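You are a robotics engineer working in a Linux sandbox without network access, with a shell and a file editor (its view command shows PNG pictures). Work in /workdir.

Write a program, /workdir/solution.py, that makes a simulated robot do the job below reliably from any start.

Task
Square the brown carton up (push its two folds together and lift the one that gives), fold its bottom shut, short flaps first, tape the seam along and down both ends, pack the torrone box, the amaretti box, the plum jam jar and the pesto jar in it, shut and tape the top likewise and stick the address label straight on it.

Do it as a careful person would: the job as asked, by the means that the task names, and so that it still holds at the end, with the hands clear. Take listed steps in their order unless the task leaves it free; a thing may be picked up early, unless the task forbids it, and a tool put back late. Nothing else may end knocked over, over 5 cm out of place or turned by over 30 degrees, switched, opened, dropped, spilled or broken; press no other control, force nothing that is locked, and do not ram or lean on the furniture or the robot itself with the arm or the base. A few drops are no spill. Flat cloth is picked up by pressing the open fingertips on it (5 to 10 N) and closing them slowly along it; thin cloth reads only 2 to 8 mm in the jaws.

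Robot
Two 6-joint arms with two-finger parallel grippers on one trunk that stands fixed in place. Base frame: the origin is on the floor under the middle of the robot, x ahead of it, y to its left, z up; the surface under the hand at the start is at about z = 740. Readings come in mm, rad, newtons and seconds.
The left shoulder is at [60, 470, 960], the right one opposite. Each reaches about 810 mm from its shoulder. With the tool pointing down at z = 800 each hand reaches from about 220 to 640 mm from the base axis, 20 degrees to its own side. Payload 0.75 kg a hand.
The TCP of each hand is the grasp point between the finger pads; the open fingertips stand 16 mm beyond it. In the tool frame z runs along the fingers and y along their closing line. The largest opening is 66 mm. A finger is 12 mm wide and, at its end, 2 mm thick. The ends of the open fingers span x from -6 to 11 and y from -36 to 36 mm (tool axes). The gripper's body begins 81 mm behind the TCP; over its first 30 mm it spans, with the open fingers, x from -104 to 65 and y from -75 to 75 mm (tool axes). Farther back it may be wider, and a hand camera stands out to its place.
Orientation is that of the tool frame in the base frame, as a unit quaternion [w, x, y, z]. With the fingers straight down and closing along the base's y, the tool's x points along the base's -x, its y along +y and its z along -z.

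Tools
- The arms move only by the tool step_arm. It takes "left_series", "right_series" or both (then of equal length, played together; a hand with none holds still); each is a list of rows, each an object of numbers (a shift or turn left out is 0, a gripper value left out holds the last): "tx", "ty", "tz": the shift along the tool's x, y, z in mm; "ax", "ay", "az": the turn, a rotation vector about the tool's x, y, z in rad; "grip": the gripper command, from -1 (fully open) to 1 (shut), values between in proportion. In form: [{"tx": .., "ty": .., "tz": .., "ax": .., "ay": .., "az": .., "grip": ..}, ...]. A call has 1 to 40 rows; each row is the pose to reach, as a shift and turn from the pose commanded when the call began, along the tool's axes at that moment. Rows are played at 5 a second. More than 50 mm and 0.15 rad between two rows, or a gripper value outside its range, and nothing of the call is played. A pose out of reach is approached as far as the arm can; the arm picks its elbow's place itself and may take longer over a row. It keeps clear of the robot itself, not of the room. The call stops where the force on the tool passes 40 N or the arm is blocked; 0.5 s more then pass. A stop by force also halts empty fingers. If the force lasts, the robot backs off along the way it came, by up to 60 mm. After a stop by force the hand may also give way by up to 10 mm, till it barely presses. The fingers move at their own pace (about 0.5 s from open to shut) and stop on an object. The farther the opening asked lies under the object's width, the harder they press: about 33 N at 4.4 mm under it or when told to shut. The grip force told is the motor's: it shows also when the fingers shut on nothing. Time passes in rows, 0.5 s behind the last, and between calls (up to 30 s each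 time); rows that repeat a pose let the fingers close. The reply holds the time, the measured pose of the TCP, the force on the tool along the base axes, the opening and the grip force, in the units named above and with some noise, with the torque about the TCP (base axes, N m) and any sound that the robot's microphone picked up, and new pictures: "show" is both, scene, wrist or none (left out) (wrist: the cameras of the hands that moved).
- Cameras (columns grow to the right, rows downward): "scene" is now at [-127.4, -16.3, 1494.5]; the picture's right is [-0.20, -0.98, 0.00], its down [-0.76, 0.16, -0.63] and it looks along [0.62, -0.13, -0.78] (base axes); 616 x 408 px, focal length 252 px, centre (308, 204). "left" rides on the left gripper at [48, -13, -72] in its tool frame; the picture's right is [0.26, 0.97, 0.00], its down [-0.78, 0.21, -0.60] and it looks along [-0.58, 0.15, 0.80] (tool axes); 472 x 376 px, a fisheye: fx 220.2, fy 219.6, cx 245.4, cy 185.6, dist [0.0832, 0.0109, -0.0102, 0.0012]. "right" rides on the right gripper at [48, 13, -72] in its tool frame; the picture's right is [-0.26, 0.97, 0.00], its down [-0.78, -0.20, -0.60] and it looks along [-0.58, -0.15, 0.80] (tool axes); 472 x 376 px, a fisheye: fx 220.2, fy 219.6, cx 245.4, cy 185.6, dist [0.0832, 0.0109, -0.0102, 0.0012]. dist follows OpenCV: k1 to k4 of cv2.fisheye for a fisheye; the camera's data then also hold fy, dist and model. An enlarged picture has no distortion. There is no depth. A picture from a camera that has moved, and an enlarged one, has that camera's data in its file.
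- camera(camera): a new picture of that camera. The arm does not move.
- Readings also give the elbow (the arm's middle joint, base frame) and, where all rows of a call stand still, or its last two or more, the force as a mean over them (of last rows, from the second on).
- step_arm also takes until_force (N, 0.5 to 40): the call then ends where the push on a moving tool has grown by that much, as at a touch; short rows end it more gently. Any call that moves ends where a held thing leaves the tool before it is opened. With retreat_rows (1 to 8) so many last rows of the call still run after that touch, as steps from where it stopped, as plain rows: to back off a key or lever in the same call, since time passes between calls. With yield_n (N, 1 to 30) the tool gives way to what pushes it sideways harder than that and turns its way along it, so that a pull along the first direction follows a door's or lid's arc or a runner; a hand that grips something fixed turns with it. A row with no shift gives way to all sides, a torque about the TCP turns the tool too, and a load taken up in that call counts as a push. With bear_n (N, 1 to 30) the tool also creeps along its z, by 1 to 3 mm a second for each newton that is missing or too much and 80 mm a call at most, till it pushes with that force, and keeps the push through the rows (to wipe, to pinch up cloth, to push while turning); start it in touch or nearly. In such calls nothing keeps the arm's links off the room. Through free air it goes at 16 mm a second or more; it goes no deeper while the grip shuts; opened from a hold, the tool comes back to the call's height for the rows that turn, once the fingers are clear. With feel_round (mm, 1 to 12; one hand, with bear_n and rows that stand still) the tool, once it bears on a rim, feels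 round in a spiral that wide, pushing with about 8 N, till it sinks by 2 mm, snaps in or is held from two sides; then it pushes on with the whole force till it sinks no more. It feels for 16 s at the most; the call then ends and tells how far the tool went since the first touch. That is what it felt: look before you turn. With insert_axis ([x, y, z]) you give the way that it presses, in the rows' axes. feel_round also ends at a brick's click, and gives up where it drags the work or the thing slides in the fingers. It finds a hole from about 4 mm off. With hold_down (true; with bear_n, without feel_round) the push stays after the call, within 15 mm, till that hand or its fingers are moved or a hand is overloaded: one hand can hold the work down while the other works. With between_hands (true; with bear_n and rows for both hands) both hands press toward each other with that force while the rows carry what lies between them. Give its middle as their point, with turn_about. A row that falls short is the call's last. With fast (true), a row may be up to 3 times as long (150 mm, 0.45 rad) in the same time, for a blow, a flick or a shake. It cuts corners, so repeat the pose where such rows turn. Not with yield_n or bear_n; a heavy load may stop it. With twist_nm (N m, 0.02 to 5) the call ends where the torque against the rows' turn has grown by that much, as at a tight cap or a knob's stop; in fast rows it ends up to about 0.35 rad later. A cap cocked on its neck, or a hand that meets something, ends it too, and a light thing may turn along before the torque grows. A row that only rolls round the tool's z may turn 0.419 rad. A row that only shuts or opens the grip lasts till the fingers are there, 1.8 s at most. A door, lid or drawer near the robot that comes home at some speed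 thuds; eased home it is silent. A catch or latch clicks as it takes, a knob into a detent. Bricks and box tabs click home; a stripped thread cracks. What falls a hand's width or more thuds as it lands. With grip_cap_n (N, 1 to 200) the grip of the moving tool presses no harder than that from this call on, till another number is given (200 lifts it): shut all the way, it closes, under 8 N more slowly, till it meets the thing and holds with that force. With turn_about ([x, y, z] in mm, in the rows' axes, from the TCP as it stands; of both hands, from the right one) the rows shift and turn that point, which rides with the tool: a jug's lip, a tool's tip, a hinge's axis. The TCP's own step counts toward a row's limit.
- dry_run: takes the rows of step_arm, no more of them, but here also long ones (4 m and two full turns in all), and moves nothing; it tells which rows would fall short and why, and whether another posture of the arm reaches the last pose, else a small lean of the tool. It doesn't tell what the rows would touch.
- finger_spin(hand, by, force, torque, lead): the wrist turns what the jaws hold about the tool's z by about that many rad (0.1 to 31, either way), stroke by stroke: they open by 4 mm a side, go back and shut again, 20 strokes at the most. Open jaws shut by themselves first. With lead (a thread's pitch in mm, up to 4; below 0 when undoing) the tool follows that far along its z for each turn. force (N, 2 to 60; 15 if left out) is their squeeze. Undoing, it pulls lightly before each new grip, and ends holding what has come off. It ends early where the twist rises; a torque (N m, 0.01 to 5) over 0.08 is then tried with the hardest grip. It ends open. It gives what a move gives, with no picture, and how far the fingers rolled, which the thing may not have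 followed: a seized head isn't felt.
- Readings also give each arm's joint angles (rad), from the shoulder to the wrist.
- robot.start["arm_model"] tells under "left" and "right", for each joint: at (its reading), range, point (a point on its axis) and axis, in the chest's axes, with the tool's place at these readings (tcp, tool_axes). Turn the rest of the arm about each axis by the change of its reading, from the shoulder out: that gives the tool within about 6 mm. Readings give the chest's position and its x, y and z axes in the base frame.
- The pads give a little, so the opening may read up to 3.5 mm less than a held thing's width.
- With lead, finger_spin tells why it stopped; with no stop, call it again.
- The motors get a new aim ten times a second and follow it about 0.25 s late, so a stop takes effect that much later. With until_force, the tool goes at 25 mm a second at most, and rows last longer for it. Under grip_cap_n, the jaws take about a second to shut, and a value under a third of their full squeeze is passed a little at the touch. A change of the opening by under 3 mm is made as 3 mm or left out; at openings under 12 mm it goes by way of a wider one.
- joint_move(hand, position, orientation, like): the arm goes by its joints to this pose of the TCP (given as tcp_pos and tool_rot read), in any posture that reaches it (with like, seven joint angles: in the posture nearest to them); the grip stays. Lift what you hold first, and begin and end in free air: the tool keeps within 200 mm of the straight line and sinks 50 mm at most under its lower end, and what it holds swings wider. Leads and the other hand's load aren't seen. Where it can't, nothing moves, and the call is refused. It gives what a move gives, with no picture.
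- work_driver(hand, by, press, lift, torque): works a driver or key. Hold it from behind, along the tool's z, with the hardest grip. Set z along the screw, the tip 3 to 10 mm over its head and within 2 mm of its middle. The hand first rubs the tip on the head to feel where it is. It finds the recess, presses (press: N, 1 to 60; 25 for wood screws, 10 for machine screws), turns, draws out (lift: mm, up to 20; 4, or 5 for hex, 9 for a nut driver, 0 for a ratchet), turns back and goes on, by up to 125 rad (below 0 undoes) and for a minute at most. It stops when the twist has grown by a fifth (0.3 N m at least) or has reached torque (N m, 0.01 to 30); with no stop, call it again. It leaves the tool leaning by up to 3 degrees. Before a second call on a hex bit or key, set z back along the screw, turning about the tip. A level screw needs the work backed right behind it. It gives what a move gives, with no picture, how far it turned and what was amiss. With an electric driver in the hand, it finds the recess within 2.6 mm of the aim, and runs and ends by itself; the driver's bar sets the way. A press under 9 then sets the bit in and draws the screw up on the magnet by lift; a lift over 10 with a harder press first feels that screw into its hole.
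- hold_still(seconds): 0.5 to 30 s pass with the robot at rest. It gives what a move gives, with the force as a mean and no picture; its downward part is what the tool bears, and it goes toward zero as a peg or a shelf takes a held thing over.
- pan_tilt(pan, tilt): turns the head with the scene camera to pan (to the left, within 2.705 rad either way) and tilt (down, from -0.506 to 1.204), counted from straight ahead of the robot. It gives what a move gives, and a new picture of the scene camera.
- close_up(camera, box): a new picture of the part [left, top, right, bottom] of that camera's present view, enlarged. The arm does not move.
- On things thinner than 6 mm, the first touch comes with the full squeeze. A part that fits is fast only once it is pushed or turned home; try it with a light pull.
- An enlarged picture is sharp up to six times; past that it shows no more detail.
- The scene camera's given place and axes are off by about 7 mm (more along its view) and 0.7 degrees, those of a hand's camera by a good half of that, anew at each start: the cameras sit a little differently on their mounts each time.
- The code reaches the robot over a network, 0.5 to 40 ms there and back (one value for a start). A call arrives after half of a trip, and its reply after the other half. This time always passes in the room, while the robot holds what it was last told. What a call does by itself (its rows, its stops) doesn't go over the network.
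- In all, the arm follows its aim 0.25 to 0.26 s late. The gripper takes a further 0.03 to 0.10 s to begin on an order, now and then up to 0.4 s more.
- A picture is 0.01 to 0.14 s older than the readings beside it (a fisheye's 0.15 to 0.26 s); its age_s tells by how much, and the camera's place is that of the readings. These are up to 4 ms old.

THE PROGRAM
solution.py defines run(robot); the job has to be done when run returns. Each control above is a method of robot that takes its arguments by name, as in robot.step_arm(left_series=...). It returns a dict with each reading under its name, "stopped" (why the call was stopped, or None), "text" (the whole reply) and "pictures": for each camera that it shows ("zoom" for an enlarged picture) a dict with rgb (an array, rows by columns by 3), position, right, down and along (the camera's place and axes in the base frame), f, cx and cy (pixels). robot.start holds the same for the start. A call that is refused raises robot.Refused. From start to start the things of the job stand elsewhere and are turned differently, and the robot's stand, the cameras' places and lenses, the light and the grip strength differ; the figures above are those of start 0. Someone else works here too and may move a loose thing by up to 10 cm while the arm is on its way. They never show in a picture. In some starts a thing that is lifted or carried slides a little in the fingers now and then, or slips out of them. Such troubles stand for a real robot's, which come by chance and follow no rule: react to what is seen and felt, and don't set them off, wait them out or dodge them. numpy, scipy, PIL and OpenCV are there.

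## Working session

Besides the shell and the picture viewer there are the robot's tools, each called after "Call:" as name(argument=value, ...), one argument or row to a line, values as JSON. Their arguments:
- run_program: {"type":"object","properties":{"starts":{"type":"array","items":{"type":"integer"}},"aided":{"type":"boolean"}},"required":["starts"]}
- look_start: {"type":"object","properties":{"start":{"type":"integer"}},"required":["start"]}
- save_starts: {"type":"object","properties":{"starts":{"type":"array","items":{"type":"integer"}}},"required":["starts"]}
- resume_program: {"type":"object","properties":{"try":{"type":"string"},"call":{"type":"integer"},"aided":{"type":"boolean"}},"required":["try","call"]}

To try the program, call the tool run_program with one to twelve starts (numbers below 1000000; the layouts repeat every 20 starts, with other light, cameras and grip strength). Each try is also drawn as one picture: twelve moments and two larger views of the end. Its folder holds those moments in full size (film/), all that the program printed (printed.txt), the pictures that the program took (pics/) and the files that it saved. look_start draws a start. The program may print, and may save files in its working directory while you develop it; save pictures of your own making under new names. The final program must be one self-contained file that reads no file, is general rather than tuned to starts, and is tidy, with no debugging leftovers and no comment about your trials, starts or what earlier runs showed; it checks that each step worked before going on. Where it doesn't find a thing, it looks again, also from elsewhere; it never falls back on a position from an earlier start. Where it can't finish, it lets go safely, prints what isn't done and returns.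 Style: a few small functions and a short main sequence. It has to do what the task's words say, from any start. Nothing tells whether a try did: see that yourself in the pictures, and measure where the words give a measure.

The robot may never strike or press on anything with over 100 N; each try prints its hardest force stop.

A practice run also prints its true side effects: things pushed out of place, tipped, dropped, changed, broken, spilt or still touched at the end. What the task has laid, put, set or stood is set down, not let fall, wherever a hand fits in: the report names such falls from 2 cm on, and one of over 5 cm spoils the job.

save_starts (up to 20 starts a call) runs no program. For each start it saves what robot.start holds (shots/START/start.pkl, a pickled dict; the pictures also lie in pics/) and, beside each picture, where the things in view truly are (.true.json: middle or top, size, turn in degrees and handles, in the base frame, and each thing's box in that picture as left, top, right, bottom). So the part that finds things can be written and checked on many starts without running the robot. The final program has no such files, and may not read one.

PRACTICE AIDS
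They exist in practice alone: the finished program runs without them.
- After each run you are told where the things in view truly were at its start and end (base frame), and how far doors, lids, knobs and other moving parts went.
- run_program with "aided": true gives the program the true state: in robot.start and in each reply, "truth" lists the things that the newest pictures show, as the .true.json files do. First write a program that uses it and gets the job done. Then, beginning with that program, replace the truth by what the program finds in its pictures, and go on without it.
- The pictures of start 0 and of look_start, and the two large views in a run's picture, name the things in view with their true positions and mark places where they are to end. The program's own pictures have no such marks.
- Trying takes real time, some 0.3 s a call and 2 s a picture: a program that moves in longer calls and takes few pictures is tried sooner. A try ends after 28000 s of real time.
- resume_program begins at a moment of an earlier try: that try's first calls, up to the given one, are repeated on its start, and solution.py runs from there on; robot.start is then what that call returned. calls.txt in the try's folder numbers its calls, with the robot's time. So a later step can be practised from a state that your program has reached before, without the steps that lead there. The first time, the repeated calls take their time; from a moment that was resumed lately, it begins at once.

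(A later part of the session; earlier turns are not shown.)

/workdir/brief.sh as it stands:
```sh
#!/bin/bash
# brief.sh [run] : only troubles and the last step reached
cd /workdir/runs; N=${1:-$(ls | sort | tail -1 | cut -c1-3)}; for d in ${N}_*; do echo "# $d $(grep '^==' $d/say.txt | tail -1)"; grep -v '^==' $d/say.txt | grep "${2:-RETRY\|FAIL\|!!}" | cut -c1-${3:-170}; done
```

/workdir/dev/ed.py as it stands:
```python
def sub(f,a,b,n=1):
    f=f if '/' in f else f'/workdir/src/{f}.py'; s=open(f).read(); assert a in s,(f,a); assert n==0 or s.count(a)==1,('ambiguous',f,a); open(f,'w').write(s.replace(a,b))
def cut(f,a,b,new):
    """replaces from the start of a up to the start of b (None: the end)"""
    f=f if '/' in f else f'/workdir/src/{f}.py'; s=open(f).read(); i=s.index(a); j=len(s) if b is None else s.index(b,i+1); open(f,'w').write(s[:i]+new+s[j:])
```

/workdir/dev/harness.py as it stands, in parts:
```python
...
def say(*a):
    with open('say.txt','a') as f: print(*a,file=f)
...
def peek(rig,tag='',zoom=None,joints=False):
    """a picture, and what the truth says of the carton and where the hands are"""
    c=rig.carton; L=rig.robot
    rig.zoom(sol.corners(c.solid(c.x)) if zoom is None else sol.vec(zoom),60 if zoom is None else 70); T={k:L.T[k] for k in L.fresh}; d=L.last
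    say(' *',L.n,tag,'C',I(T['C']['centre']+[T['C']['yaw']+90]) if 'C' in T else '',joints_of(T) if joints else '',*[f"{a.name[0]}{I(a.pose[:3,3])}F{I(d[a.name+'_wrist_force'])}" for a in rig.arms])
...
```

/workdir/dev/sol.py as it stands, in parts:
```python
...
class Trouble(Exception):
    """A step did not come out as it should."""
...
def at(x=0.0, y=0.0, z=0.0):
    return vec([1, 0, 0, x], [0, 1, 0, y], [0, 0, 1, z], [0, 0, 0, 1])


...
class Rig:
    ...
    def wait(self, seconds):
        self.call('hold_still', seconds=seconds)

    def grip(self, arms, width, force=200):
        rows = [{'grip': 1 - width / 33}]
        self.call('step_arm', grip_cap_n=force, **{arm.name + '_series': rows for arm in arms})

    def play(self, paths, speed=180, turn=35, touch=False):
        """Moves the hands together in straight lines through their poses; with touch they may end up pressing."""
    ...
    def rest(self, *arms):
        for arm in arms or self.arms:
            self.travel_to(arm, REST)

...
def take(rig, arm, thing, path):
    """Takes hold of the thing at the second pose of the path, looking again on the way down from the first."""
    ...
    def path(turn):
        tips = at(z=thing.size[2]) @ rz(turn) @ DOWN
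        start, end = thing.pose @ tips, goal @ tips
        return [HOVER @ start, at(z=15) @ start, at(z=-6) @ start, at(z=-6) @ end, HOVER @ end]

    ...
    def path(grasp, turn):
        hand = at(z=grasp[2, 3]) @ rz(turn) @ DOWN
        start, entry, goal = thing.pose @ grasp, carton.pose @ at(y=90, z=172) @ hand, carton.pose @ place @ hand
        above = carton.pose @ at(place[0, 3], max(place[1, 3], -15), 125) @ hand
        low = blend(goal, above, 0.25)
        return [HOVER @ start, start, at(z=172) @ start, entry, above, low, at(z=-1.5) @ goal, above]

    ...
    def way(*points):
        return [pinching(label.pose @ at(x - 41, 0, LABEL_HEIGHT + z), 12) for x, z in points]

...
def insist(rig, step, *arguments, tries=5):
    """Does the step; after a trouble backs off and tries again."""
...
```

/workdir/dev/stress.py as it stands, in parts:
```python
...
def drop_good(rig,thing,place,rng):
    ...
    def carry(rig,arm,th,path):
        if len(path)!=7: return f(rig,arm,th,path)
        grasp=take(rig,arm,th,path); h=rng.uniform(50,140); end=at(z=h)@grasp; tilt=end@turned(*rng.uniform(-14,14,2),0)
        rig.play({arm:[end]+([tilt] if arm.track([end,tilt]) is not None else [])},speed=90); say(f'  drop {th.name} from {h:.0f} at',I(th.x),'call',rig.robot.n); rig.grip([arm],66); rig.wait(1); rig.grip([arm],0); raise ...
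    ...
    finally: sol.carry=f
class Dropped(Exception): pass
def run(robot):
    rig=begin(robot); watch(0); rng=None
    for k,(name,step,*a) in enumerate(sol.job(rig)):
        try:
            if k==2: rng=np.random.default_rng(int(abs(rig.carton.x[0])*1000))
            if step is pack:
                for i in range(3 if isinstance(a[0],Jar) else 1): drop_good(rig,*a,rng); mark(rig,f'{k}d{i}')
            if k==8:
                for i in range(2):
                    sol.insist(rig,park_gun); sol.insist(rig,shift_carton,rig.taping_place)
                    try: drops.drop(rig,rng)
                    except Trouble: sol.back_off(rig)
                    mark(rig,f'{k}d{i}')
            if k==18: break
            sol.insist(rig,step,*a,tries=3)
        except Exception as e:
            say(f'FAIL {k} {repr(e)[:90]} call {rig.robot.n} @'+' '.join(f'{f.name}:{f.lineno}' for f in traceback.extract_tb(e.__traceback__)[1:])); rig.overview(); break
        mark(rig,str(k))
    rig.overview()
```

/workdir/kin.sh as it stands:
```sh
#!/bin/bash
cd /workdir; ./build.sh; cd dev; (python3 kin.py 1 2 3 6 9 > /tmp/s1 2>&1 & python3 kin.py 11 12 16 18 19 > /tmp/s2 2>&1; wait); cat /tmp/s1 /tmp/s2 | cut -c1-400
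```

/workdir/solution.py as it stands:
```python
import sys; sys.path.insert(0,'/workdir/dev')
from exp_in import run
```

```bash
cd /workdir/dev; python3 - <<'E'
from ed import *
f='/workdir/dev/stress.py'
sub(f,'if len(path)!=7','if len(path)!=8')
sub(f,'class Dropped','''def low_slip(rig,thing,place,rng):
    f=sol.carry
    def carry(rig,arm,th,path):
        if len(path)!=8: return f(rig,arm,th,path)
        sol.carry=f; grasp=take(rig,arm,th,path); arm.mass=th.mass; arm.way+=[at(z=172)@grasp,*path[3:-2]]
        rig.play({arm:arm.way[1:2]},speed=90); rig.play({arm:path[3:-2]},speed=130); say(f'  low slip {th.name} call',rig.robot.n)
        rig.grip([arm],66); rig.wait(.6); arm.width=20; arm.squeeze=0; raise Trouble('slipped')
    sol.carry=carry
    try: sol.insist(rig,pack,thing,place,tries=3)
    finally: sol.carry=f
class Dropped''')
sub(f,'range(3 if isinstance(a[0],Jar) else 1)','range(2 if isinstance(a[0],Jar) else 0)')
sub(f,'''            sol.insist(rig,step,*a,tries=3)
''','''            if step is pack and rng.random()<.6: low_slip(rig,*a,rng)
            else: sol.insist(rig,step,*a,tries=2 if k==8 else 3)
''')
sub(f,'''            if k==18: break''','''            if k==18: rig.rest(); peek(rig,'packed'); break''')
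E
cd ..; (./kin.sh 2>&1 | cut -c1-60 | tr '\n' ';'); printf "import sys; sys.path.insert(0,'/workdir/dev')\nfrom stress import run\n" > solution.py
```

```text
Traceback (most recent call last):;  File "/workdir/dev/kin.py", line 52, in <module>;    F=Fake(n); rig=F.rig=world(n,F); rig.gun_home=rig.gun.x;;                                                            ;  File "/workdir/dev/sol.py", line 1097, in rest;    self.travel_to(arm, REST);    ~~~~~~~~~~~~~~^^^^^^^^^^^;  File "/workdir/dev/sol.py", line 1086, in travel_to;    self.swing(arm, q);    ~~~~~~~~~~^^^^^^^^;  File "/workdir/dev/sol.py", line 1074, in swing;    stopped = self.call('joint_move', hand=arm.name, positio;              ~~~~~~~~~^^^^^^^^^^^^^^^^^^^^^^^^^^^^^^^^^^^^^;                        orientation=np.roll(Rotation.from_ma;                        ^^^^^^^^^^^^^^^^^^^^^^^^^^^^^^^^^^^^;                        like=np.insert(command, 2, 0).tolist;                        ^^^^^^^^^^^^^^^^^^^^^^^^^^^^^^^^^^^^;  File "/workdir/dev/sol.py", line 958, in call;    arm.read(reply);    ~~~~~~~~^^^^^^^;  File "/workdir/dev/sol.py", line 194, in read;    self.width, self.squeeze = reply[self.name + '_gripper_w;                                                            ;KeyError: 'left_finger_force';Traceback (most recent call last):;  File "/workdir/dev/kin.py", line 52, in <module>;    F=Fake(n); rig=F.rig=world(n,F); rig.gun_home=rig.gun.x;;                                                            ;  File "/workdir/dev/sol.py", line 1097, in rest;    self.travel_to(arm, REST);    ~~~~~~~~~~~~~~^^^^^^^^^^^;  File "/workdir/dev/sol.py", line 1086, in travel_to;    self.swing(arm, q);    ~~~~~~~~~~^^^^^^^^;  File "/workdir/dev/sol.py", line 1074, in swing;    stopped = self.call('joint_move', hand=arm.name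, positio;              ~~~~~~~~~^^^^^^^^^^^^^^^^^^^^^^^^^^^^^^^^^^^^^;                        orientation=np.roll(Rotation.from_ma;                        ^^^^^^^^^^^^^^^^^^^^^^^^^^^^^^^^^^^^;                        like=np.insert(command, 2, 0).tolist;                        ^^^^^^^^^^^^^^^^^^^^^^^^^^^^^^^^^^^^;  File "/workdir/dev/sol.py", line 958, in call;    arm.read(reply);    ~~~~~~~~^^^^^^^;  File "/workdir/dev/sol.py", line 194, in read;    self.width, self.squeeze = reply[self.name + '_gripper_w;                                                            ;KeyError: 'left_finger_force';
```

Call:
run_program(
  starts=[204,208,212,213,216,218],
  aided=true,
)

```text
start 204: the program ran to its end; ended at 1191 s after 873 calls; force stops 0; side effects: gift jam was dropped, not set down; torrone box was let fall 3 cm into its place; plum jam jar was let fall 11 cm into its place; picture: runs/107_start204/film.png
truly, at the start (base frame, mm): brown carton middle [345.0, -70.0, 742.0], turned -90.0 degrees; torrone box middle [310.0, 145.0, 755.0], turned -89.0 degrees; brown carton inside top [295.0, -70.0, 823.0], turned -90.0 degrees; amaretti box middle [393.0, 140.0, 758.0], turned -89.0 degrees; plum jam jar middle [227.0, 105.0, 770.0], turned -90.0 degrees; pesto jar middle [364.0, 256.0, 770.0], turned -9.0 degrees; address label middle [505.0, 140.0, 815.0], turned -90.0 degrees; brown carton left bottom flap middle [253.0, -35.0, 748.0], turned to 0.0 degrees (shut 90.0, open 0.0); brown carton front bottom flap middle [249.0, -70.0, 742.0], turned to 0.0 degrees (shut 90.0, open 0.0); brown carton left wall middle [345.0, -35.0, 748.0], turned to 2.0 degrees (shut 90.0, open 0.0); brown carton back bottom flap middle [249.0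, -230.0, 751.0], turned to 0.0 degrees (shut 90.0, open 0.0); brown carton back wall middle [345.0, -230.0, 751.0], turned to 178.0 degrees (shut 90.0, open 0.0); brown carton left top flap middle [437.0, -35.0, 748.0], turned to 0.0 degrees (shut 90.0, open 0.0); brown carton front top flap middle [441.0, -70.0, 742.0], turned to 0.0 degrees (shut 90.0, open 0.0); label feeder middle [531.0, 140.0, 777.0], turned -90.0 degrees; brown carton back top flap middle [441.0, -230.0, 751.0], turned to 0.0 degrees (shut 90.0, open 0.0)
truly, at the end (base frame, mm): brown carton middle [411.0, 13.0, 797.0], turned -88.0 degrees; torrone box middle [340.0, -74.0, 762.0], turned 5.0 degrees; brown carton inside top [329.0, 10.0, 748.0], turned -88.0 degrees; amaretti box middle [325.0, 89.0, 765.0], turned 2.0 degrees; plum jam jar middle [253.0, 397.0, 770.0], turned -64.0 degrees; pesto jar middle [576.0, 371.0, 770.0], turned -9.0 degrees; address label middle [505.0, 140.0, 815.0], turned -90.0 degrees; red tape gun middle [526.0, -602.0, 769.0], turned 16.0 degrees; brown carton left top flap middle [322.0, 160.0, 866.0], turned to -65.2 degrees (shut 90.0, open 0.0); brown carton right top flap middle [337.0, -147.0, 866.0], turned to -65.5 degrees (shut 90.0, open 0.0); brown carton left wall middle [325.0, 123.0, 797.0], turned to 87.6 degrees (shut 90.0, open 0.0); brown carton right wall middle [334.0, -110.0, 797.0], turned to 87.6 degrees (shut 90.0, open 0.0); label feeder middle [531.0, 140.0, 777.0], turned -90.0 degrees
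truly, parts that move: brown carton left bottom flap turns from 90 (shut) to 0 (open) degrees: 0 at the start, 0 to 164.7 on the way, 90 at the end; brown carton front bottom flap turns from 90 (shut) to 0 (open) degrees: 0 at the start, -1.1 to 90.5 on the way, 90.3 at the end; brown carton left wall turns from 90 (shut) to 0 (open) degrees: 2 at the start, 2 to 135 on the way, 87.6 at the end; brown carton back bottom flap turns from 90 (shut) to 0 (open) degrees: 0 at the start, -1.4 to 90.6 on the way, 90.3 at the end; brown carton back wall turns from 90 (shut) to 0 (open) degrees: 178 at the start, 45 to 178 on the way, 92.4 at the end; brown carton left top flap turns from 90 (shut) to 0 (open) degrees: 0 at the start, -109.3 to 0 on the way, -65.2 at the end; brown carton front top flap turns from 90 (shut) to 0 (open) degrees: 0 at the start, -108.3 to 0.9 on the way, -64.3 at the end; brown carton back top flap turns from 90 (shut) to 0 (open) degrees: 0 at the start, -103.8 to 1.9 on the way, -61.6 at the end

start 208: the program ran to its end; ended at 1084 s after 783 calls; force stops 0; side effects: torrone box was let fall 3 cm into its place; picture: runs/107_start208/film.png
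truly, at the start (base frame, mm): brown carton middle [345.0, -170.0, 742.0], turned -90.0 degrees; torrone box middle [272.0, 0.0, 755.0], turned -12.0 degrees; brown carton inside top [295.0, -170.0, 823.0], turned -90.0 degrees; amaretti box middle [393.0, 40.0, 758.0], turned -89.0 degrees; plum jam jar middle [376.0, 163.0, 770.0], turned -15.0 degrees; pesto jar middle [238.0, 108.0, 770.0], turned -164.0 degrees; address label middle [505.0, 40.0, 815.0], turned -90.0 degrees; brown carton left wall middle [345.0, -135.0, 748.0], turned to 2.0 degrees (shut 90.0, open 0.0); brown carton left top flap middle [437.0, -135.0, 748.0], turned to 0.0 degrees (shut 90.0, open 0.0); brown carton front top flap middle [441.0, -170.0, 742.0], turned to 0.0 degrees (shut 90.0, open 0.0); brown carton back wall middle [345.0, -330.0, 751.0], turned to 178.0 degrees (shut 90.0, open 0.0); brown carton left bottom flap middle [253.0, -135.0, 748.0], turned to 0.0 degrees (shut 90.0, open 0.0); brown carton front bottom flap middle [249.0, -170.0, 742.0], turned to 0.0 degrees (shut 90.0, open 0.0); brown carton back top flap middle [441.0, -330.0, 751.0], turned to 0.0 degrees (shut 90.0, open 0.0); label feeder middle [531.0, 40.0, 777.0], turned -90.0 degrees; brown carton back bottom flap middle [249.0, -330.0, 751.0], turned to 0.0 degrees (shut 90.0, open 0.0)
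truly, at the end (base frame, mm): brown carton middle [413.0, 16.0, 797.0], turned -89.0 degrees; torrone box middle [333.0, -23.0, 762.0], turned 4.0 degrees; brown carton inside top [331.0, 14.0, 748.0], turned -89.0 degrees; amaretti box middle [397.0, 389.0, 758.0], turned 1.0 degrees; plum jam jar middle [487.0, 315.0, 770.0], turned -15.0 degrees; pesto jar middle [579.0, 316.0, 770.0], turned -164.0 degrees; address label middle [505.0, 40.0, 815.0], turned -90.0 degrees; red tape gun middle [444.0, -663.0, 769.0], turned 15.0 degrees; brown carton left top flap middle [325.0, 165.0, 866.0], turned to -65.3 degrees (shut 90.0, open 0.0); brown carton right top flap middle [337.0, -143.0, 866.0], turned to -65.3 degrees (shut 90.0, open 0.0); brown carton left wall middle [328.0, 128.0, 797.0], turned to 87.6 degrees (shut 90.0, open 0.0); brown carton right wall middle [334.0, -106.0, 797.0], turned to 87.6 degrees (shut 90.0, open 0.0)
truly, parts that move: brown carton left wall turns from 90 (shut) to 0 (open) degrees: 2 at the start, 2 to 135 on the way, 87.6 at the end; brown carton left top flap turns from 90 (shut) to 0 (open) degrees: 0 at the start, -109.5 to 0 on the way, -65.3 at the end; brown carton front top flap turns from 90 (shut) to 0 (open) degrees: 0 at the start, -103.3 to 0.9 on the way, -61.1 at the end; brown carton back wall turns from 90 (shut) to 0 (open) degrees: 178 at the start, 45 to 178 on the way, 92.4 at the end; brown carton left bottom flap turns from 90 (shut) to 0 (open) degrees: 0 at the start, 0 to 166.5 on the way, 97.8 at the end; brown carton front bottom flap turns from 90 (shut) to 0 (open) degrees: 0 at the start, -0.6 to 90.6 on the way, 90.3 at the end; brown carton back top flap turns from 90 (shut) to 0 (open)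 degrees: 0 at the start, -103.8 to 3.4 on the way, -61.6 at the end; brown carton back bottom flap turns from 90 (shut) to 0 (open) degrees: 0 at the start, -0.5 to 90.5 on the way, 90.3 at the end

start 212: the program ran to its end; ended at 1070 s after 787 calls; force stops 0; side effects: torrone box was let fall 2 cm into its place; picture: runs/107_start212/film.png
truly, at the start (base frame, mm): brown carton middle [422.0, -136.0, 742.0], turned -68.0 degrees; torrone box middle [420.0, 95.0, 755.0], turned -84.0 degrees; brown carton inside top [376.0, -154.0, 823.0], turned -68.0 degrees; amaretti box middle [507.0, 107.0, 758.0], turned -74.0 degrees; plum jam jar middle [306.0, 66.0, 770.0], turned -82.0 degrees; pesto jar middle [366.0, 247.0, 770.0], turned -75.0 degrees; address label middle [626.0, 69.0, 815.0], turned -89.0 degrees; brown carton left bottom flap middle [323.0, -138.0, 748.0], turned to 0.0 degrees (shut 90.0, open 0.0); brown carton front bottom flap middle [333.0, -172.0, 742.0], turned to 0.0 degrees (shut 90.0, open 0.0); brown carton left wall middle [409.0, -103.0, 748.0], turned to 2.0 degrees (shut 90.0, open 0.0); brown carton left top flap middle [494.0, -68.0, 748.0], turned to 0.0 degrees (shut 90.0, open 0.0); brown carton back bottom flap middle [393.0, -320.0, 751.0], turned to 0.0 degrees (shut 90.0, open 0.0); brown carton front top flap middle [511.0, -99.0, 742.0], turned to 0.0 degrees (shut 90.0, open 0.0); brown carton back wall middle [483.0, -284.0, 751.0], turned to 178.0 degrees (shut 90.0, open 0.0); brown carton back top flap middle [572.0, -247.0, 751.0], turned to 0.0 degrees (shut 90.0, open 0.0)
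truly, at the end (base frame, mm): brown carton middle [431.0, 21.0, 797.0], turned -89.0 degrees; torrone box middle [354.0, -25.0, 762.0], turned 3.0 degrees; brown carton inside top [349.0, 19.0, 748.0], turned -89.0 degrees; amaretti box middle [434.0, 441.0, 758.0], turned 0.0 degrees; plum jam jar middle [588.0, 350.0, 770.0], turned -81.0 degrees; pesto jar middle [494.0, 352.0, 770.0], turned -75.0 degrees; address label middle [626.0, 69.0, 815.0], turned -89.0 degrees; brown carton left top flap middle [344.0, 170.0, 866.0], turned to -65.3 degrees (shut 90.0, open 0.0); red tape gun middle [464.0, -711.0, 769.0], turned 0.0 degrees; brown carton right top flap middle [354.0, -138.0, 866.0], turned to -65.6 degrees (shut 90.0, open 0.0); brown carton left wall middle [346.0, 133.0, 797.0], turned to 87.6 degrees (shut 90.0, open 0.0); brown carton right wall middle [352.0, -101.0, 797.0], turned to 87.6 degrees (shut 90.0, open 0.0)
truly, parts that move: brown carton left bottom flap turns from 90 (shut) to 0 (open) degrees: 0 at the start, 0 to 165 on the way, 97.1 at the end; brown carton front bottom flap turns from 90 (shut) to 0 (open) degrees: 0 at the start, 0 to 90.6 on the way, 90.3 at the end; brown carton left wall turns from 90 (shut) to 0 (open) degrees: 2 at the start, 2 to 135 on the way, 87.6 at the end; brown carton left top flap turns from 90 (shut) to 0 (open) degrees: 0 at the start, -109.5 to 0 on the way, -65.3 at the end; brown carton back bottom flap turns from 90 (shut) to 0 (open) degrees: 0 at the start, 0 to 90.6 on the way, 90.3 at the end; brown carton front top flap turns from 90 (shut) to 0 (open) degrees: 0 at the start, -105 to 1.3 on the way, -62.1 at the end; brown carton back wall turns from 90 (shut) to 0 (open) degrees: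 178 at the start, 45 to 178 on the way, 92.4 at the end; brown carton back top flap turns from 90 (shut) to 0 (open) degrees: 0 at the start, -109.7 to 2.9 on the way, -65.2 at the end

start 213: the program ran to its end; ended at 1134 s after 811 calls; force stops 0; side effects: gift nougat was dropped, not set down; torrone box was let fall 11 cm into its place; picture: runs/107_start213/film.png
truly, at the start (base frame, mm): brown carton middle [339.0, -158.0, 742.0], turned -62.0 degrees; torrone box middle [405.0, 184.0, 755.0], turned 159.0 degrees; brown carton inside top [295.0, -181.0, 823.0], turned -62.0 degrees; amaretti box middle [462.0, 64.0, 758.0], turned -50.0 degrees; plum jam jar middle [272.0, 34.0, 770.0], turned -87.0 degrees; pesto jar middle [263.0, 126.0, 770.0], turned -68.0 degrees; address label middle [577.0, 69.0, 815.0], turned -84.0 degrees; brown carton left wall middle [322.0, -127.0, 748.0], turned to 2.0 degrees (shut 90.0, open 0.0); brown carton left bottom flap middle [241.0, -170.0, 748.0], turned to 0.0 degrees (shut 90.0, open 0.0); brown carton front bottom flap middle [254.0, -203.0, 742.0], turned to 0.0 degrees (shut 90.0, open 0.0); brown carton left top flap middle [404.0, -83.0, 748.0], turned to 0.0 degrees (shut 90.0, open 0.0); brown carton front top flap middle [424.0, -112.0, 742.0], turned to 0.0 degrees (shut 90.0, open 0.0); brown carton back wall middle [414.0, -299.0, 751.0], turned to 178.0 degrees (shut 90.0, open 0.0); brown carton back bottom flap middle [329.0, -344.0, 751.0], turned to 0.0 degrees (shut 90.0, open 0.0); brown carton back top flap middle [499.0, -254.0, 751.0], turned to 0.0 degrees (shut 90.0, open 0.0); label feeder middle [603.0, 72.0, 777.0], turned -84.0 degrees
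truly, at the end (base frame, mm): brown carton middle [408.0, 15.0, 797.0], turned -88.0 degrees; torrone box middle [332.0, -10.0, 761.0], turned -178.0 degrees; brown carton inside top [326.0, 12.0, 748.0], turned -88.0 degrees; amaretti box middle [337.0, 429.0, 758.0], turned 0.0 degrees; plum jam jar middle [456.0, 385.0, 770.0], turned -88.0 degrees; pesto jar middle [577.0, 355.0, 770.0], turned -67.0 degrees; address label middle [577.0, 69.0, 815.0], turned -84.0 degrees; red tape gun middle [441.0, -630.0, 769.0], turned 13.0 degrees; brown carton left top flap middle [318.0, 162.0, 866.0], turned to -65.4 degrees (shut 90.0, open 0.0); brown carton right top flap middle [335.0, -145.0, 866.0], turned to -65.5 degrees (shut 90.0, open 0.0); brown carton left wall middle [321.0, 125.0, 797.0], turned to 87.6 degrees (shut 90.0, open 0.0); brown carton right wall middle [331.0, -108.0, 797.0], turned to 87.6 degrees (shut 90.0, open 0.0)
truly, parts that move: brown carton left wall turns from 90 (shut) to 0 (open) degrees: 2 at the start, 2 to 135 on the way, 87.6 at the end; brown carton left bottom flap turns from 90 (shut) to 0 (open) degrees: 0 at the start, 0 to 164.6 on the way, 96.4 at the end; brown carton front bottom flap turns from 90 (shut) to 0 (open) degrees: 0 at the start, 0 to 90.5 on the way, 90.3 at the end; brown carton left top flap turns from 90 (shut) to 0 (open) degrees: 0 at the start, -109.8 to 0 on the way, -65.4 at the end; brown carton front top flap turns from 90 (shut) to 0 (open) degrees: 0 at the start, -106.1 to 2.9 on the way, -62.7 at the end; brown carton back wall turns from 90 (shut) to 0 (open) degrees: 178 at the start, 45 to 178 on the way, 92.4 at the end; brown carton back bottom flap turns from 90 (shut) to 0 (open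) degrees: 0 at the start, 0 to 90.5 on the way, 90.3 at the end; brown carton back top flap turns from 90 (shut) to 0 (open) degrees: 0 at the start, -103.5 to 4.9 on the way, -61.4 at the end

start 216: the program ran to its end; ended at 1064 s after 783 calls; force stops 0; side effects: torrone box was let fall 3 cm into its place; picture: runs/107_start216/film.png
truly, at the start (base frame, mm): brown carton middle [302.0, -201.0, 742.0], turned -97.0 degrees; torrone box middle [310.0, 45.0, 755.0], turned -89.0 degrees; brown carton inside top [253.0, -195.0, 823.0], turned -97.0 degrees; amaretti box middle [407.0, 106.0, 758.0], turned 63.0 degrees; plum jam jar middle [231.0, 5.0, 770.0], turned -101.0 degrees; pesto jar middle [238.0, 104.0, 770.0], turned -76.0 degrees; address label middle [556.0, 41.0, 815.0], turned -79.0 degrees; brown carton back top flap middle [378.0, -371.0, 751.0], turned to 0.0 degrees (shut 90.0, open 0.0); brown carton back wall middle [282.0, -359.0, 751.0], turned to 178.0 degrees (shut 90.0, open 0.0); brown carton front top flap middle [398.0, -213.0, 742.0], turned to 0.0 degrees (shut 90.0, open 0.0); red tape gun middle [390.0, -578.0, 769.0], turned 22.0 degrees; brown carton left top flap middle [398.0, -177.0, 748.0], turned to 0.0 degrees (shut 90.0, open 0.0); brown carton left wall middle [306.0, -166.0, 748.0], turned to 2.0 degrees (shut 90.0, open 0.0); brown carton back bottom flap middle [187.0, -347.0, 751.0], turned to 0.0 degrees (shut 90.0, open 0.0); leaflet middle [716.0, -300.0, 873.0], turned -94.0 degrees; label feeder middle [581.0, 46.0, 777.0], turned -79.0 degrees
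truly, at the end (base frame, mm): brown carton middle [407.0, 16.0, 797.0], turned -84.0 degrees; torrone box middle [336.0, -28.0, 762.0], turned 7.0 degrees; brown carton inside top [325.0, 8.0, 748.0], turned -84.0 degrees; amaretti box middle [428.0, 396.0, 758.0], turned 0.0 degrees; plum jam jar middle [573.0, 307.0, 770.0], turned -100.0 degrees; pesto jar middle [481.0, 306.0, 770.0], turned -75.0 degrees; address label middle [556.0, 41.0, 815.0], turned -79.0 degrees; red tape gun middle [491.0, -659.0, 769.0], turned 16.0 degrees; brown carton right top flap middle [342.0, -148.0, 866.0], turned to -66.2 degrees (shut 90.0, open 0.0); brown carton left top flap middle [309.0, 157.0, 867.0], turned to -63.7 degrees (shut 90.0, open 0.0); leaflet middle [718.0, -300.0, 873.0], turned -93.0 degrees; brown carton left wall middle [314.0, 121.0, 797.0], turned to 87.7 degrees (shut 90.0, open 0.0); brown carton right wall middle [337.0, -112.0, 797.0], turned to 87.7 degrees (shut 90.0, open 0.0)
truly, parts that move: brown carton back top flap turns from 90 (shut) to 0 (open) degrees: 0 at the start, -103.3 to 2.3 on the way, -61.3 at the end; brown carton back wall turns from 90 (shut) to 0 (open) degrees: 178 at the start, 45 to 178 on the way, 92.3 at the end; brown carton front top flap turns from 90 (shut) to 0 (open) degrees: 0 at the start, -104.9 to 1.2 on the way, -62.1 at the end; brown carton left top flap turns from 90 (shut) to 0 (open) degrees: 0 at the start, -106.8 to 0 on the way, -63.7 at the end; brown carton left wall turns from 90 (shut) to 0 (open) degrees: 2 at the start, 2 to 135 on the way, 87.7 at the end; brown carton back bottom flap turns from 90 (shut) to 0 (open) degrees: 0 at the start, 0 to 90.7 on the way, 90.2 at the end; brown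 carton front bottom flap turns from 90 (shut) to 0 (open) degrees: 0 at the start, 0 to 90.4 on the way, 90.2 at the end; brown carton left bottom flap turns from 90 (shut) to 0 (open) degrees: 0 at the start, 0 to 155.4 on the way, 91.2 at the end

start 218: the program ran to its end; ended at 1402 s after 1008 calls; force stops 0; side effects: none; picture: runs/107_start218/film.png
truly, at the start (base frame, mm): brown carton middle [390.0, -112.0, 742.0], turned -67.0 degrees; torrone box middle [409.0, 245.0, 755.0], turned -95.0 degrees; brown carton inside top [345.0, -131.0, 823.0], turned -67.0 degrees; amaretti box middle [524.0, 227.0, 758.0], turned -80.0 degrees; plum jam jar middle [527.0, 104.0, 770.0], turned 20.0 degrees; pesto jar middle [354.0, 94.0, 770.0], turned -74.0 degrees; address label middle [615.0, 177.0, 815.0], turned -96.0 degrees; brown carton left bottom flap middle [292.0, -116.0, 748.0], turned to 0.0 degrees (shut 90.0, open 0.0); brown carton front bottom flap middle [302.0, -149.0, 742.0], turned to 0.0 degrees (shut 90.0, open 0.0); brown carton left wall middle [377.0, -79.0, 748.0], turned to 2.0 degrees (shut 90.0, open 0.0); brown carton left top flap middle [462.0, -43.0, 748.0], turned to 0.0 degrees (shut 90.0, open 0.0); brown carton front top flap middle [479.0, -74.0, 742.0], turned to 0.0 degrees (shut 90.0, open 0.0); brown carton back bottom flap middle [364.0, -297.0, 751.0], turned to 0.0 degrees (shut 90.0, open 0.0); brown carton back wall middle [453.0, -259.0, 751.0], turned to 178.0 degrees (shut 90.0, open 0.0); label feeder middle [641.0, 175.0, 777.0], turned -96.0 degrees; brown carton back top flap middle [542.0, -221.0, 751.0], turned to 0.0 degrees (shut 90.0, open 0.0)
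truly, at the end (base frame, mm): brown carton middle [427.0, 28.0, 797.0], turned -88.0 degrees; torrone box middle [342.0, -60.0, 762.0], turned -178.0 degrees; amaretti box middle [342.0, 108.0, 765.0], turned -178.0 degrees; plum jam jar middle [382.0, 24.0, 773.0], turned 22.0 degrees; pesto jar middle [305.0, 18.0, 774.0], turned 170.0 degrees; address label middle [615.0, 177.0, 815.0], turned -96.0 degrees; red tape gun middle [496.0, -596.0, 769.0], turned 15.0 degrees; brown carton left top flap middle [339.0, 176.0, 865.0], turned to -66.7 degrees (shut 90.0, open 0.0); brown carton right top flap middle [351.0, -132.0, 865.0], turned to -67.1 degrees (shut 90.0, open 0.0); brown carton left wall middle [341.0, 139.0, 797.0], turned to 87.6 degrees (shut 90.0, open 0.0)
truly, parts that move: brown carton left bottom flap turns from 90 (shut) to 0 (open) degrees: 0 at the start, 0 to 164.7 on the way, 90 at the end; brown carton front bottom flap turns from 90 (shut) to 0 (open) degrees: 0 at the start, 0 to 90.5 on the way, 90 at the end; brown carton left wall turns from 90 (shut) to 0 (open) degrees: 2 at the start, 2 to 135 on the way, 87.6 at the end; brown carton left top flap turns from 90 (shut) to 0 (open) degrees: 0 at the start, -111.6 to 0 on the way, -66.7 at the end; brown carton front top flap turns from 90 (shut) to 0 (open) degrees: 0 at the start, -106.2 to 1 on the way, -63.1 at the end; brown carton back bottom flap turns from 90 (shut) to 0 (open) degrees: 0 at the start, 0 to 90.6 on the way, 90.3 at the end; brown carton back wall turns from 90 (shut) to 0 (open) degrees: 178 at the start, 45 to 178 on the way, 92.4 at the end; brown carton back top flap turns from 90 (shut) to 0 (open) degrees: 0 at the start, -107 to 2.6 on the way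, -63.7 at the end
```

```bash
cd /workdir; ./brief.sh 107 "RETRY\|FAIL\|!!\|MISS\|drop\|low slip" 170; cat dev/stress.py
```

```text
# 107_start204 == 16d1 call 825 t 1138 real 2726
  drop at 9 of 24
   RETRY 408 'dropped') drop:12 take_gun:2073
  drop at 24 of 26
   RETRY 465 'dropped') drop:12 take_gun:2073
  low slip torrone box call 681
  drop plum jam jar from 78 at [446 446 0 0] call 756
   RETRY 759 ) insist:2335 pack:1967
   RETRY 795 'the plum jam jar was moved') pack:1967 carry:10 take:1695 check_unmoved:1685
  drop plum jam jar from 126 at [383 437 0 0] call 815
   RETRY 818 ) insist:2335 pack:1967
   RETRY 835 'a hand is held up') pack:1963 set_aside:1831 stand_up:1850 move_to:1763 carry:19 carry:1717 take:1697 reach:1002
   RETRY 850 'a hand is held up') pack:1963 set_aside:1831 stand_up:1850 move_to:1763 carry:19 carry:1717 take:1697 reach:1002
   RETRY 865 'a hand is held up') pack:1963 set_aside:1831 stand_up:1850 move_to:1763 carry:19 carry:1717 take:1697 reach:1002
FAIL 16 Trouble('a hand is held up') call 871 @low_slip:24 insist:2335 pack:1963 set_aside:1831 stand_up:1850 move_to:1763 carry:19 carry:1717 take:1697 reach:1002 check:
# 107_start208 == 11 call 671 t 968 real 2366
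   RETRY 136 'the torrone box was moved') set_aside:1835 move_to:1763 carry:1717 take:1695 check_unmoved:1685
  !! stopped 155 stopped in row 5 (left hand): the held thing left the tool; the comman
   RETRY 155 'a move was stopped (stopped in row 5 (left hand): the held thing left the tool; the command set_aside:1835 move_to:1763 carry:1720 play:978 recover:992
  !! stopped 318 stopped in row 13 (right hand): the held thing left the tool; the comm
  drop at 9 of 28
   RETRY 432 'dropped') drop:12 take_gun:2073
  drop at 17 of 34
   RETRY 462 'dropped') drop:12 take_gun:2073
  low slip torrone box call 688
   RETRY 694 'a hand is held up') pack:1971 feel_for:1730 reach:1002
   704 head torrone MISS 0.00 [578 400 -1]  
   706 head torrone MISS 0.00 [578 400 -1]  
   707 head torrone MISS 0.00 [578 400 -1]  
   710 head torrone MISS 0.00 [578 400 -1]  
   711 head torrone MISS 0.00 [578 400 -1]  
   717 hand torrone MISS 0.00 [578 400 -1]  
   719 hand torrone MISS 0.00 [578 400 -1]  
   724 hand torrone MISS 0.00 [578 400 -1]  
   726 hand torrone MISS 0.00 [578 400 -1]  
   732 hand torrone MISS 0.00 [578 400 -1]  
   734 hand torrone MISS 0.00 [578 400 -1]  
   RETRY 736 'the torrone box is not to be seen') pack:1961 find:1209
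   745 head torrone MISS 0.00 [578 400 -1]  
   746 head torrone MISS 0.00 [578 400 -1]  
   749 head torrone MISS 0.00 [578 400 -1]  
   750 head torrone MISS 0.00 [578 400 -1]  
   756 hand torrone MISS 0.00 [578 400 -1]  
   758 hand torrone MISS 0.00 [578 400 -1]  
   763 hand torrone MISS 0.00 [578 400 -1]  
   765 hand torrone MISS 0.00 [578 400 -1]  
   771 hand torrone MISS 0.00 [578 400 -1]  
   773 hand torrone MISS 0.00 [578 400 -1]  
   RETRY 775 'the torrone box is not to be seen') pack:1961 find:1209
FAIL 12 Trouble('the torrone box is not to be seen') call 781 @low_slip:24 insist:2335 pack:1961 find:1209 check:26
# 107_start212 == 11 call 674 t 954 real 2291
  !! stopped 278 stopped in row 4 (right hand): the held thing left the tool; the comma
  drop at 12 of 27
   RETRY 391 'dropped') drop:12 take_gun:2073
  drop at 5 of 29
   RETRY 446 'dropped') drop:12 take_gun:2073
  low slip torrone box call 692
   RETRY 698 'a hand is held up') pack:1971 feel_for:1730 reach:1002
   708 head torrone MISS 0.00 [580 445 -0]  
   710 head torrone MISS 0.00 [580 445 -0]  
   711 head torrone MISS 0.00 [580 445 -0]  
   714 head torrone MISS 0.00 [580 445 -0]  
   715 head torrone MISS 0.00 [580 445 -0]  
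   721 hand torrone MISS 0.00 [580 445 -0]  
   723 hand torrone MISS 0.00 [580 445 -0]  
   728 hand torrone MISS 0.00 [580 445 -0]  
   730 hand torrone MISS 0.00 [580 445 -0]  
   736 hand torrone MISS 0.00 [580 445 -0]  
   738 hand torrone MISS 0.00 [580 445 -0]  
   RETRY 740 'the torrone box is not to be seen') pack:1961 find:1209
   749 head torrone MISS 0.00 [580 445 -0]  
   750 head torrone MISS 0.00 [580 445 -0]  
   753 head torrone MISS 0.00 [580 445 -0]  
   754 head torrone MISS 0.00 [580 445 -0]  
   760 hand torrone MISS 0.00 [580 445 -0]  
   762 hand torrone MISS 0.00 [580 445 -0]  
   767 hand torrone MISS 0.00 [580 445 -0]  
   769 hand torrone MISS 0.00 [580 445 -0]  
   775 hand torrone MISS 0.00 [580 445 -0]  
   777 hand torrone MISS 0.00 [580 445 -0]  
   RETRY 779 'the torrone box is not to be seen') pack:1961 find:1209
FAIL 12 Trouble('the torrone box is not to be seen') call 785 @low_slip:24 insist:2335 pack:1961 find:1209 check:26
# 107_start213 == 11 call 706 t 1030 real 2532
  !! stopped 297 stopped in row 4 (right hand): the held thing left the tool; the comma
  drop at 17 of 25
   RETRY 414 'dropped') drop:12 take_gun:2073
  drop at 22 of 27
   RETRY 493 'dropped') drop:12 take_gun:2073
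  !! stopped 724 stopped in row 25 (left hand): the held thing left the tool; the comma
   RETRY 724 'a move was stopped (stopped in row 25 (left hand): the held thing left the tool; the comman pack:1967 carry:21 play:978 recover:992
   734 head torrone MISS 0.00 [584 444 -1]  
   735 head torrone MISS 0.00 [584 444 -1]  
   738 head torrone MISS 0.00 [584 444 -1]  
   739 head torrone MISS 0.00 [584 444 -1]  
   745 hand torrone MISS 0.00 [584 444 -1]  
   747 hand torrone MISS 0.00 [584 444 -1]  
   752 hand torrone MISS 0.00 [584 444 -1]  
   754 hand torrone MISS 0.00 [584 444 -1]  
   760 hand torrone MISS 0.00 [584 444 -1]  
   762 hand torrone MISS 0.00 [584 444 -1]  
   RETRY 764 'the torrone box is not to be seen') pack:1961 find:1209
   773 head torrone MISS 0.00 [584 444 -1]  
   774 head torrone MISS 0.00 [584 444 -1]  
   777 head torrone MISS 0.00 [584 444 -1]  
   778 head torrone MISS 0.00 [584 444 -1]  
   784 hand torrone MISS 0.00 [584 444 -1]  
   786 hand torrone MISS 0.00 [584 444 -1]  
   791 hand torrone MISS 0.00 [584 444 -1]  
   793 hand torrone MISS 0.00 [584 444 -1]  
   799 hand torrone MISS 0.00 [584 444 -1]  
   801 hand torrone MISS 0.00 [584 444 -1]  
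   RETRY 803 'the torrone box is not to be seen') pack:1961 find:1209
FAIL 12 Trouble('the torrone box is not to be seen') call 809 @low_slip:24 insist:2335 pack:1961 find:1209 check:26
# 107_start216 == 11 call 678 t 959 real 2344
  !! stopped 269 stopped in row 3 (right hand): the held thing left the tool; the comma
  drop at 24 of 26
   RETRY 388 'dropped') drop:12 take_gun:2073
  drop at 9 of 28
   RETRY 462 'dropped') drop:12 take_gun:2073
  low slip torrone box call 692
   RETRY 698 'a hand is held up') pack:1971 feel_for:1730 reach:1002
   708 head torrone MISS 0.00 [573 398 -0]  
   710 head torrone MISS 0.00 [573 398 -0]  
   711 head torrone MISS 0.00 [573 398 -0]  
   714 head torrone MISS 0.00 [573 398 -0]  
   715 head torrone MISS 0.00 [573 398 -0]  
   721 hand torrone MISS 0.00 [573 398 -0]  
   723 hand torrone MISS 0.00 [573 398 -0]  
   728 hand torrone MISS 0.00 [573 398 -0]  
   730 hand torrone MISS 0.00 [573 398 -0]  
   735 hand torrone MISS 0.00 [573 398 -0]  
   737 hand torrone MISS 0.00 [573 398 -0]  
   RETRY 738 'the torrone box is not to be seen') pack:1961 find:1209
   747 head torrone MISS 0.00 [573 398 -0]  
   748 head torrone MISS 0.00 [573 398 -0]  
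   751 head torrone MISS 0.00 [573 398 -0]  
   752 head torrone MISS 0.00 [573 398 -0]  
   758 hand torrone MISS 0.00 [573 398 -0]  
   760 hand torrone MISS 0.00 [573 398 -0]  
   765 hand torrone MISS 0.00 [573 398 -0]  
   767 hand torrone MISS 0.00 [573 398 -0]  
   772 hand torrone MISS 0.00 [573 398 -0]  
   774 hand torrone MISS 0.00 [573 398 -0]  
   RETRY 775 'the torrone box is not to be seen') pack:1961 find:1209
FAIL 12 Trouble('the torrone box is not to be seen') call 781 @low_slip:24 insist:2335 pack:1961 find:1209 check:26
# 107_start218 == 17 call 1005 t 1400 real 3257
  drop at 13 of 25
   RETRY 405 'dropped') drop:12 take_gun:2073
  drop at 24 of 26
   RETRY 473 'dropped') drop:12 take_gun:2073
  !! stopped 709 stopped in row 5 (left hand): the held thing left the tool; the comman
   RETRY 709 'a move was stopped (stopped in row 5 (left hand): the held thing left the tool; the command pack:1967 carry:21 play:978 recover:992
   RETRY 761 'the amaretti box was moved') pack:1967 carry:20 take:1695 check_unmoved:1685
  drop plum jam jar from 51 at [580 370 -0 0] call 815
   RETRY 818 ) insist:2335 pack:1967
  drop plum jam jar from 74 at [576 372 -0 0] call 842
   RETRY 845 ) insist:2335 pack:1967
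  low slip plum jam jar call 868
  drop pesto jar from 101 at [460 445 -0 0] call 895
   RETRY 898 ) insist:2335 pack:1967
  drop pesto jar from 125 at [462 380 0 0] call 948
   RETRY 951 ) insist:2335 pack:1967
"""the whole job, with the goods and the gun let fall on purpose"""
import sys; sys.path.insert(0,'/workdir/dev')
from harness import *
from sol import *
import drops
def drop_good(rig,thing,place,rng):
    arm=rig.left; f=sol.carry
    def carry(rig,arm,th,path):
        if len(path)!=8: return f(rig,arm,th,path)
        grasp=take(rig,arm,th,path); h=rng.uniform(50,140); end=at(z=h)@grasp; tilt=end@turned(*rng.uniform(-14,14,2),0)
        rig.play({arm:[end]+([tilt] if arm.track([end,tilt]) is not None else [])},speed=90); say(f'  drop {th.name} from {h:.0f} at',I(th.x),'call',rig.robot.n); rig.grip([arm],66); rig.wait(1); rig.grip([arm],0); raise Dropped()
    sol.carry=carry
    try: sol.insist(rig,pack,thing,place)
    except Dropped: sol.back_off(rig)
    finally: sol.carry=f
def low_slip(rig,thing,place,rng):
    f=sol.carry
    def carry(rig,arm,th,path):
        if len(path)!=8: return f(rig,arm,th,path)
        sol.carry=f; grasp=take(rig,arm,th,path); arm.mass=th.mass; arm.way+=[at(z=172)@grasp,*path[3:-2]]
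        rig.play({arm:arm.way[1:2]},speed=90); rig.play({arm:path[3:-2]},speed=130); say(f'  low slip {th.name} call',rig.robot.n)
        rig.grip([arm],66); rig.wait(.6); arm.width=20; arm.squeeze=0; raise Trouble('slipped')
    sol.carry=carry
    try: sol.insist(rig,pack,thing,place,tries=3)
    finally: sol.carry=f
class Dropped(Exception): pass
def run(robot):
    rig=begin(robot); watch(0); rng=None
    for k,(name,step,*a) in enumerate(sol.job(rig)):
        try:
            if k==2: rng=np.random.default_rng(int(abs(rig.carton.x[0])*1000))
            if step is pack:
                for i in range(2 if isinstance(a[0],Jar) else 0): drop_good(rig,*a,rng); mark(rig,f'{k}d{i}')
            if k==8:
                for i in range(2):
                    sol.insist(rig,park_gun); sol.insist(rig,shift_carton,rig.taping_place)
                    try: drops.drop(rig,rng)
                    except Trouble: sol.back_off(rig)
                    mark(rig,f'{k}d{i}')
            if k==18: rig.rest(); peek(rig,'packed'); break
            if step is pack and rng.random()<.6: low_slip(rig,*a,rng)
            else: sol.insist(rig,step,*a,tries=2 if k==8 else 3)
        except Exception as e:
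            say(f'FAIL {k} {repr(e)[:90]} call {rig.robot.n} @'+' '.join(f'{f.name}:{f.lineno}' for f in traceback.extract_tb(e.__traceback__)[1:])); rig.overview(); break
        mark(rig,str(k))
    rig.overview()
```

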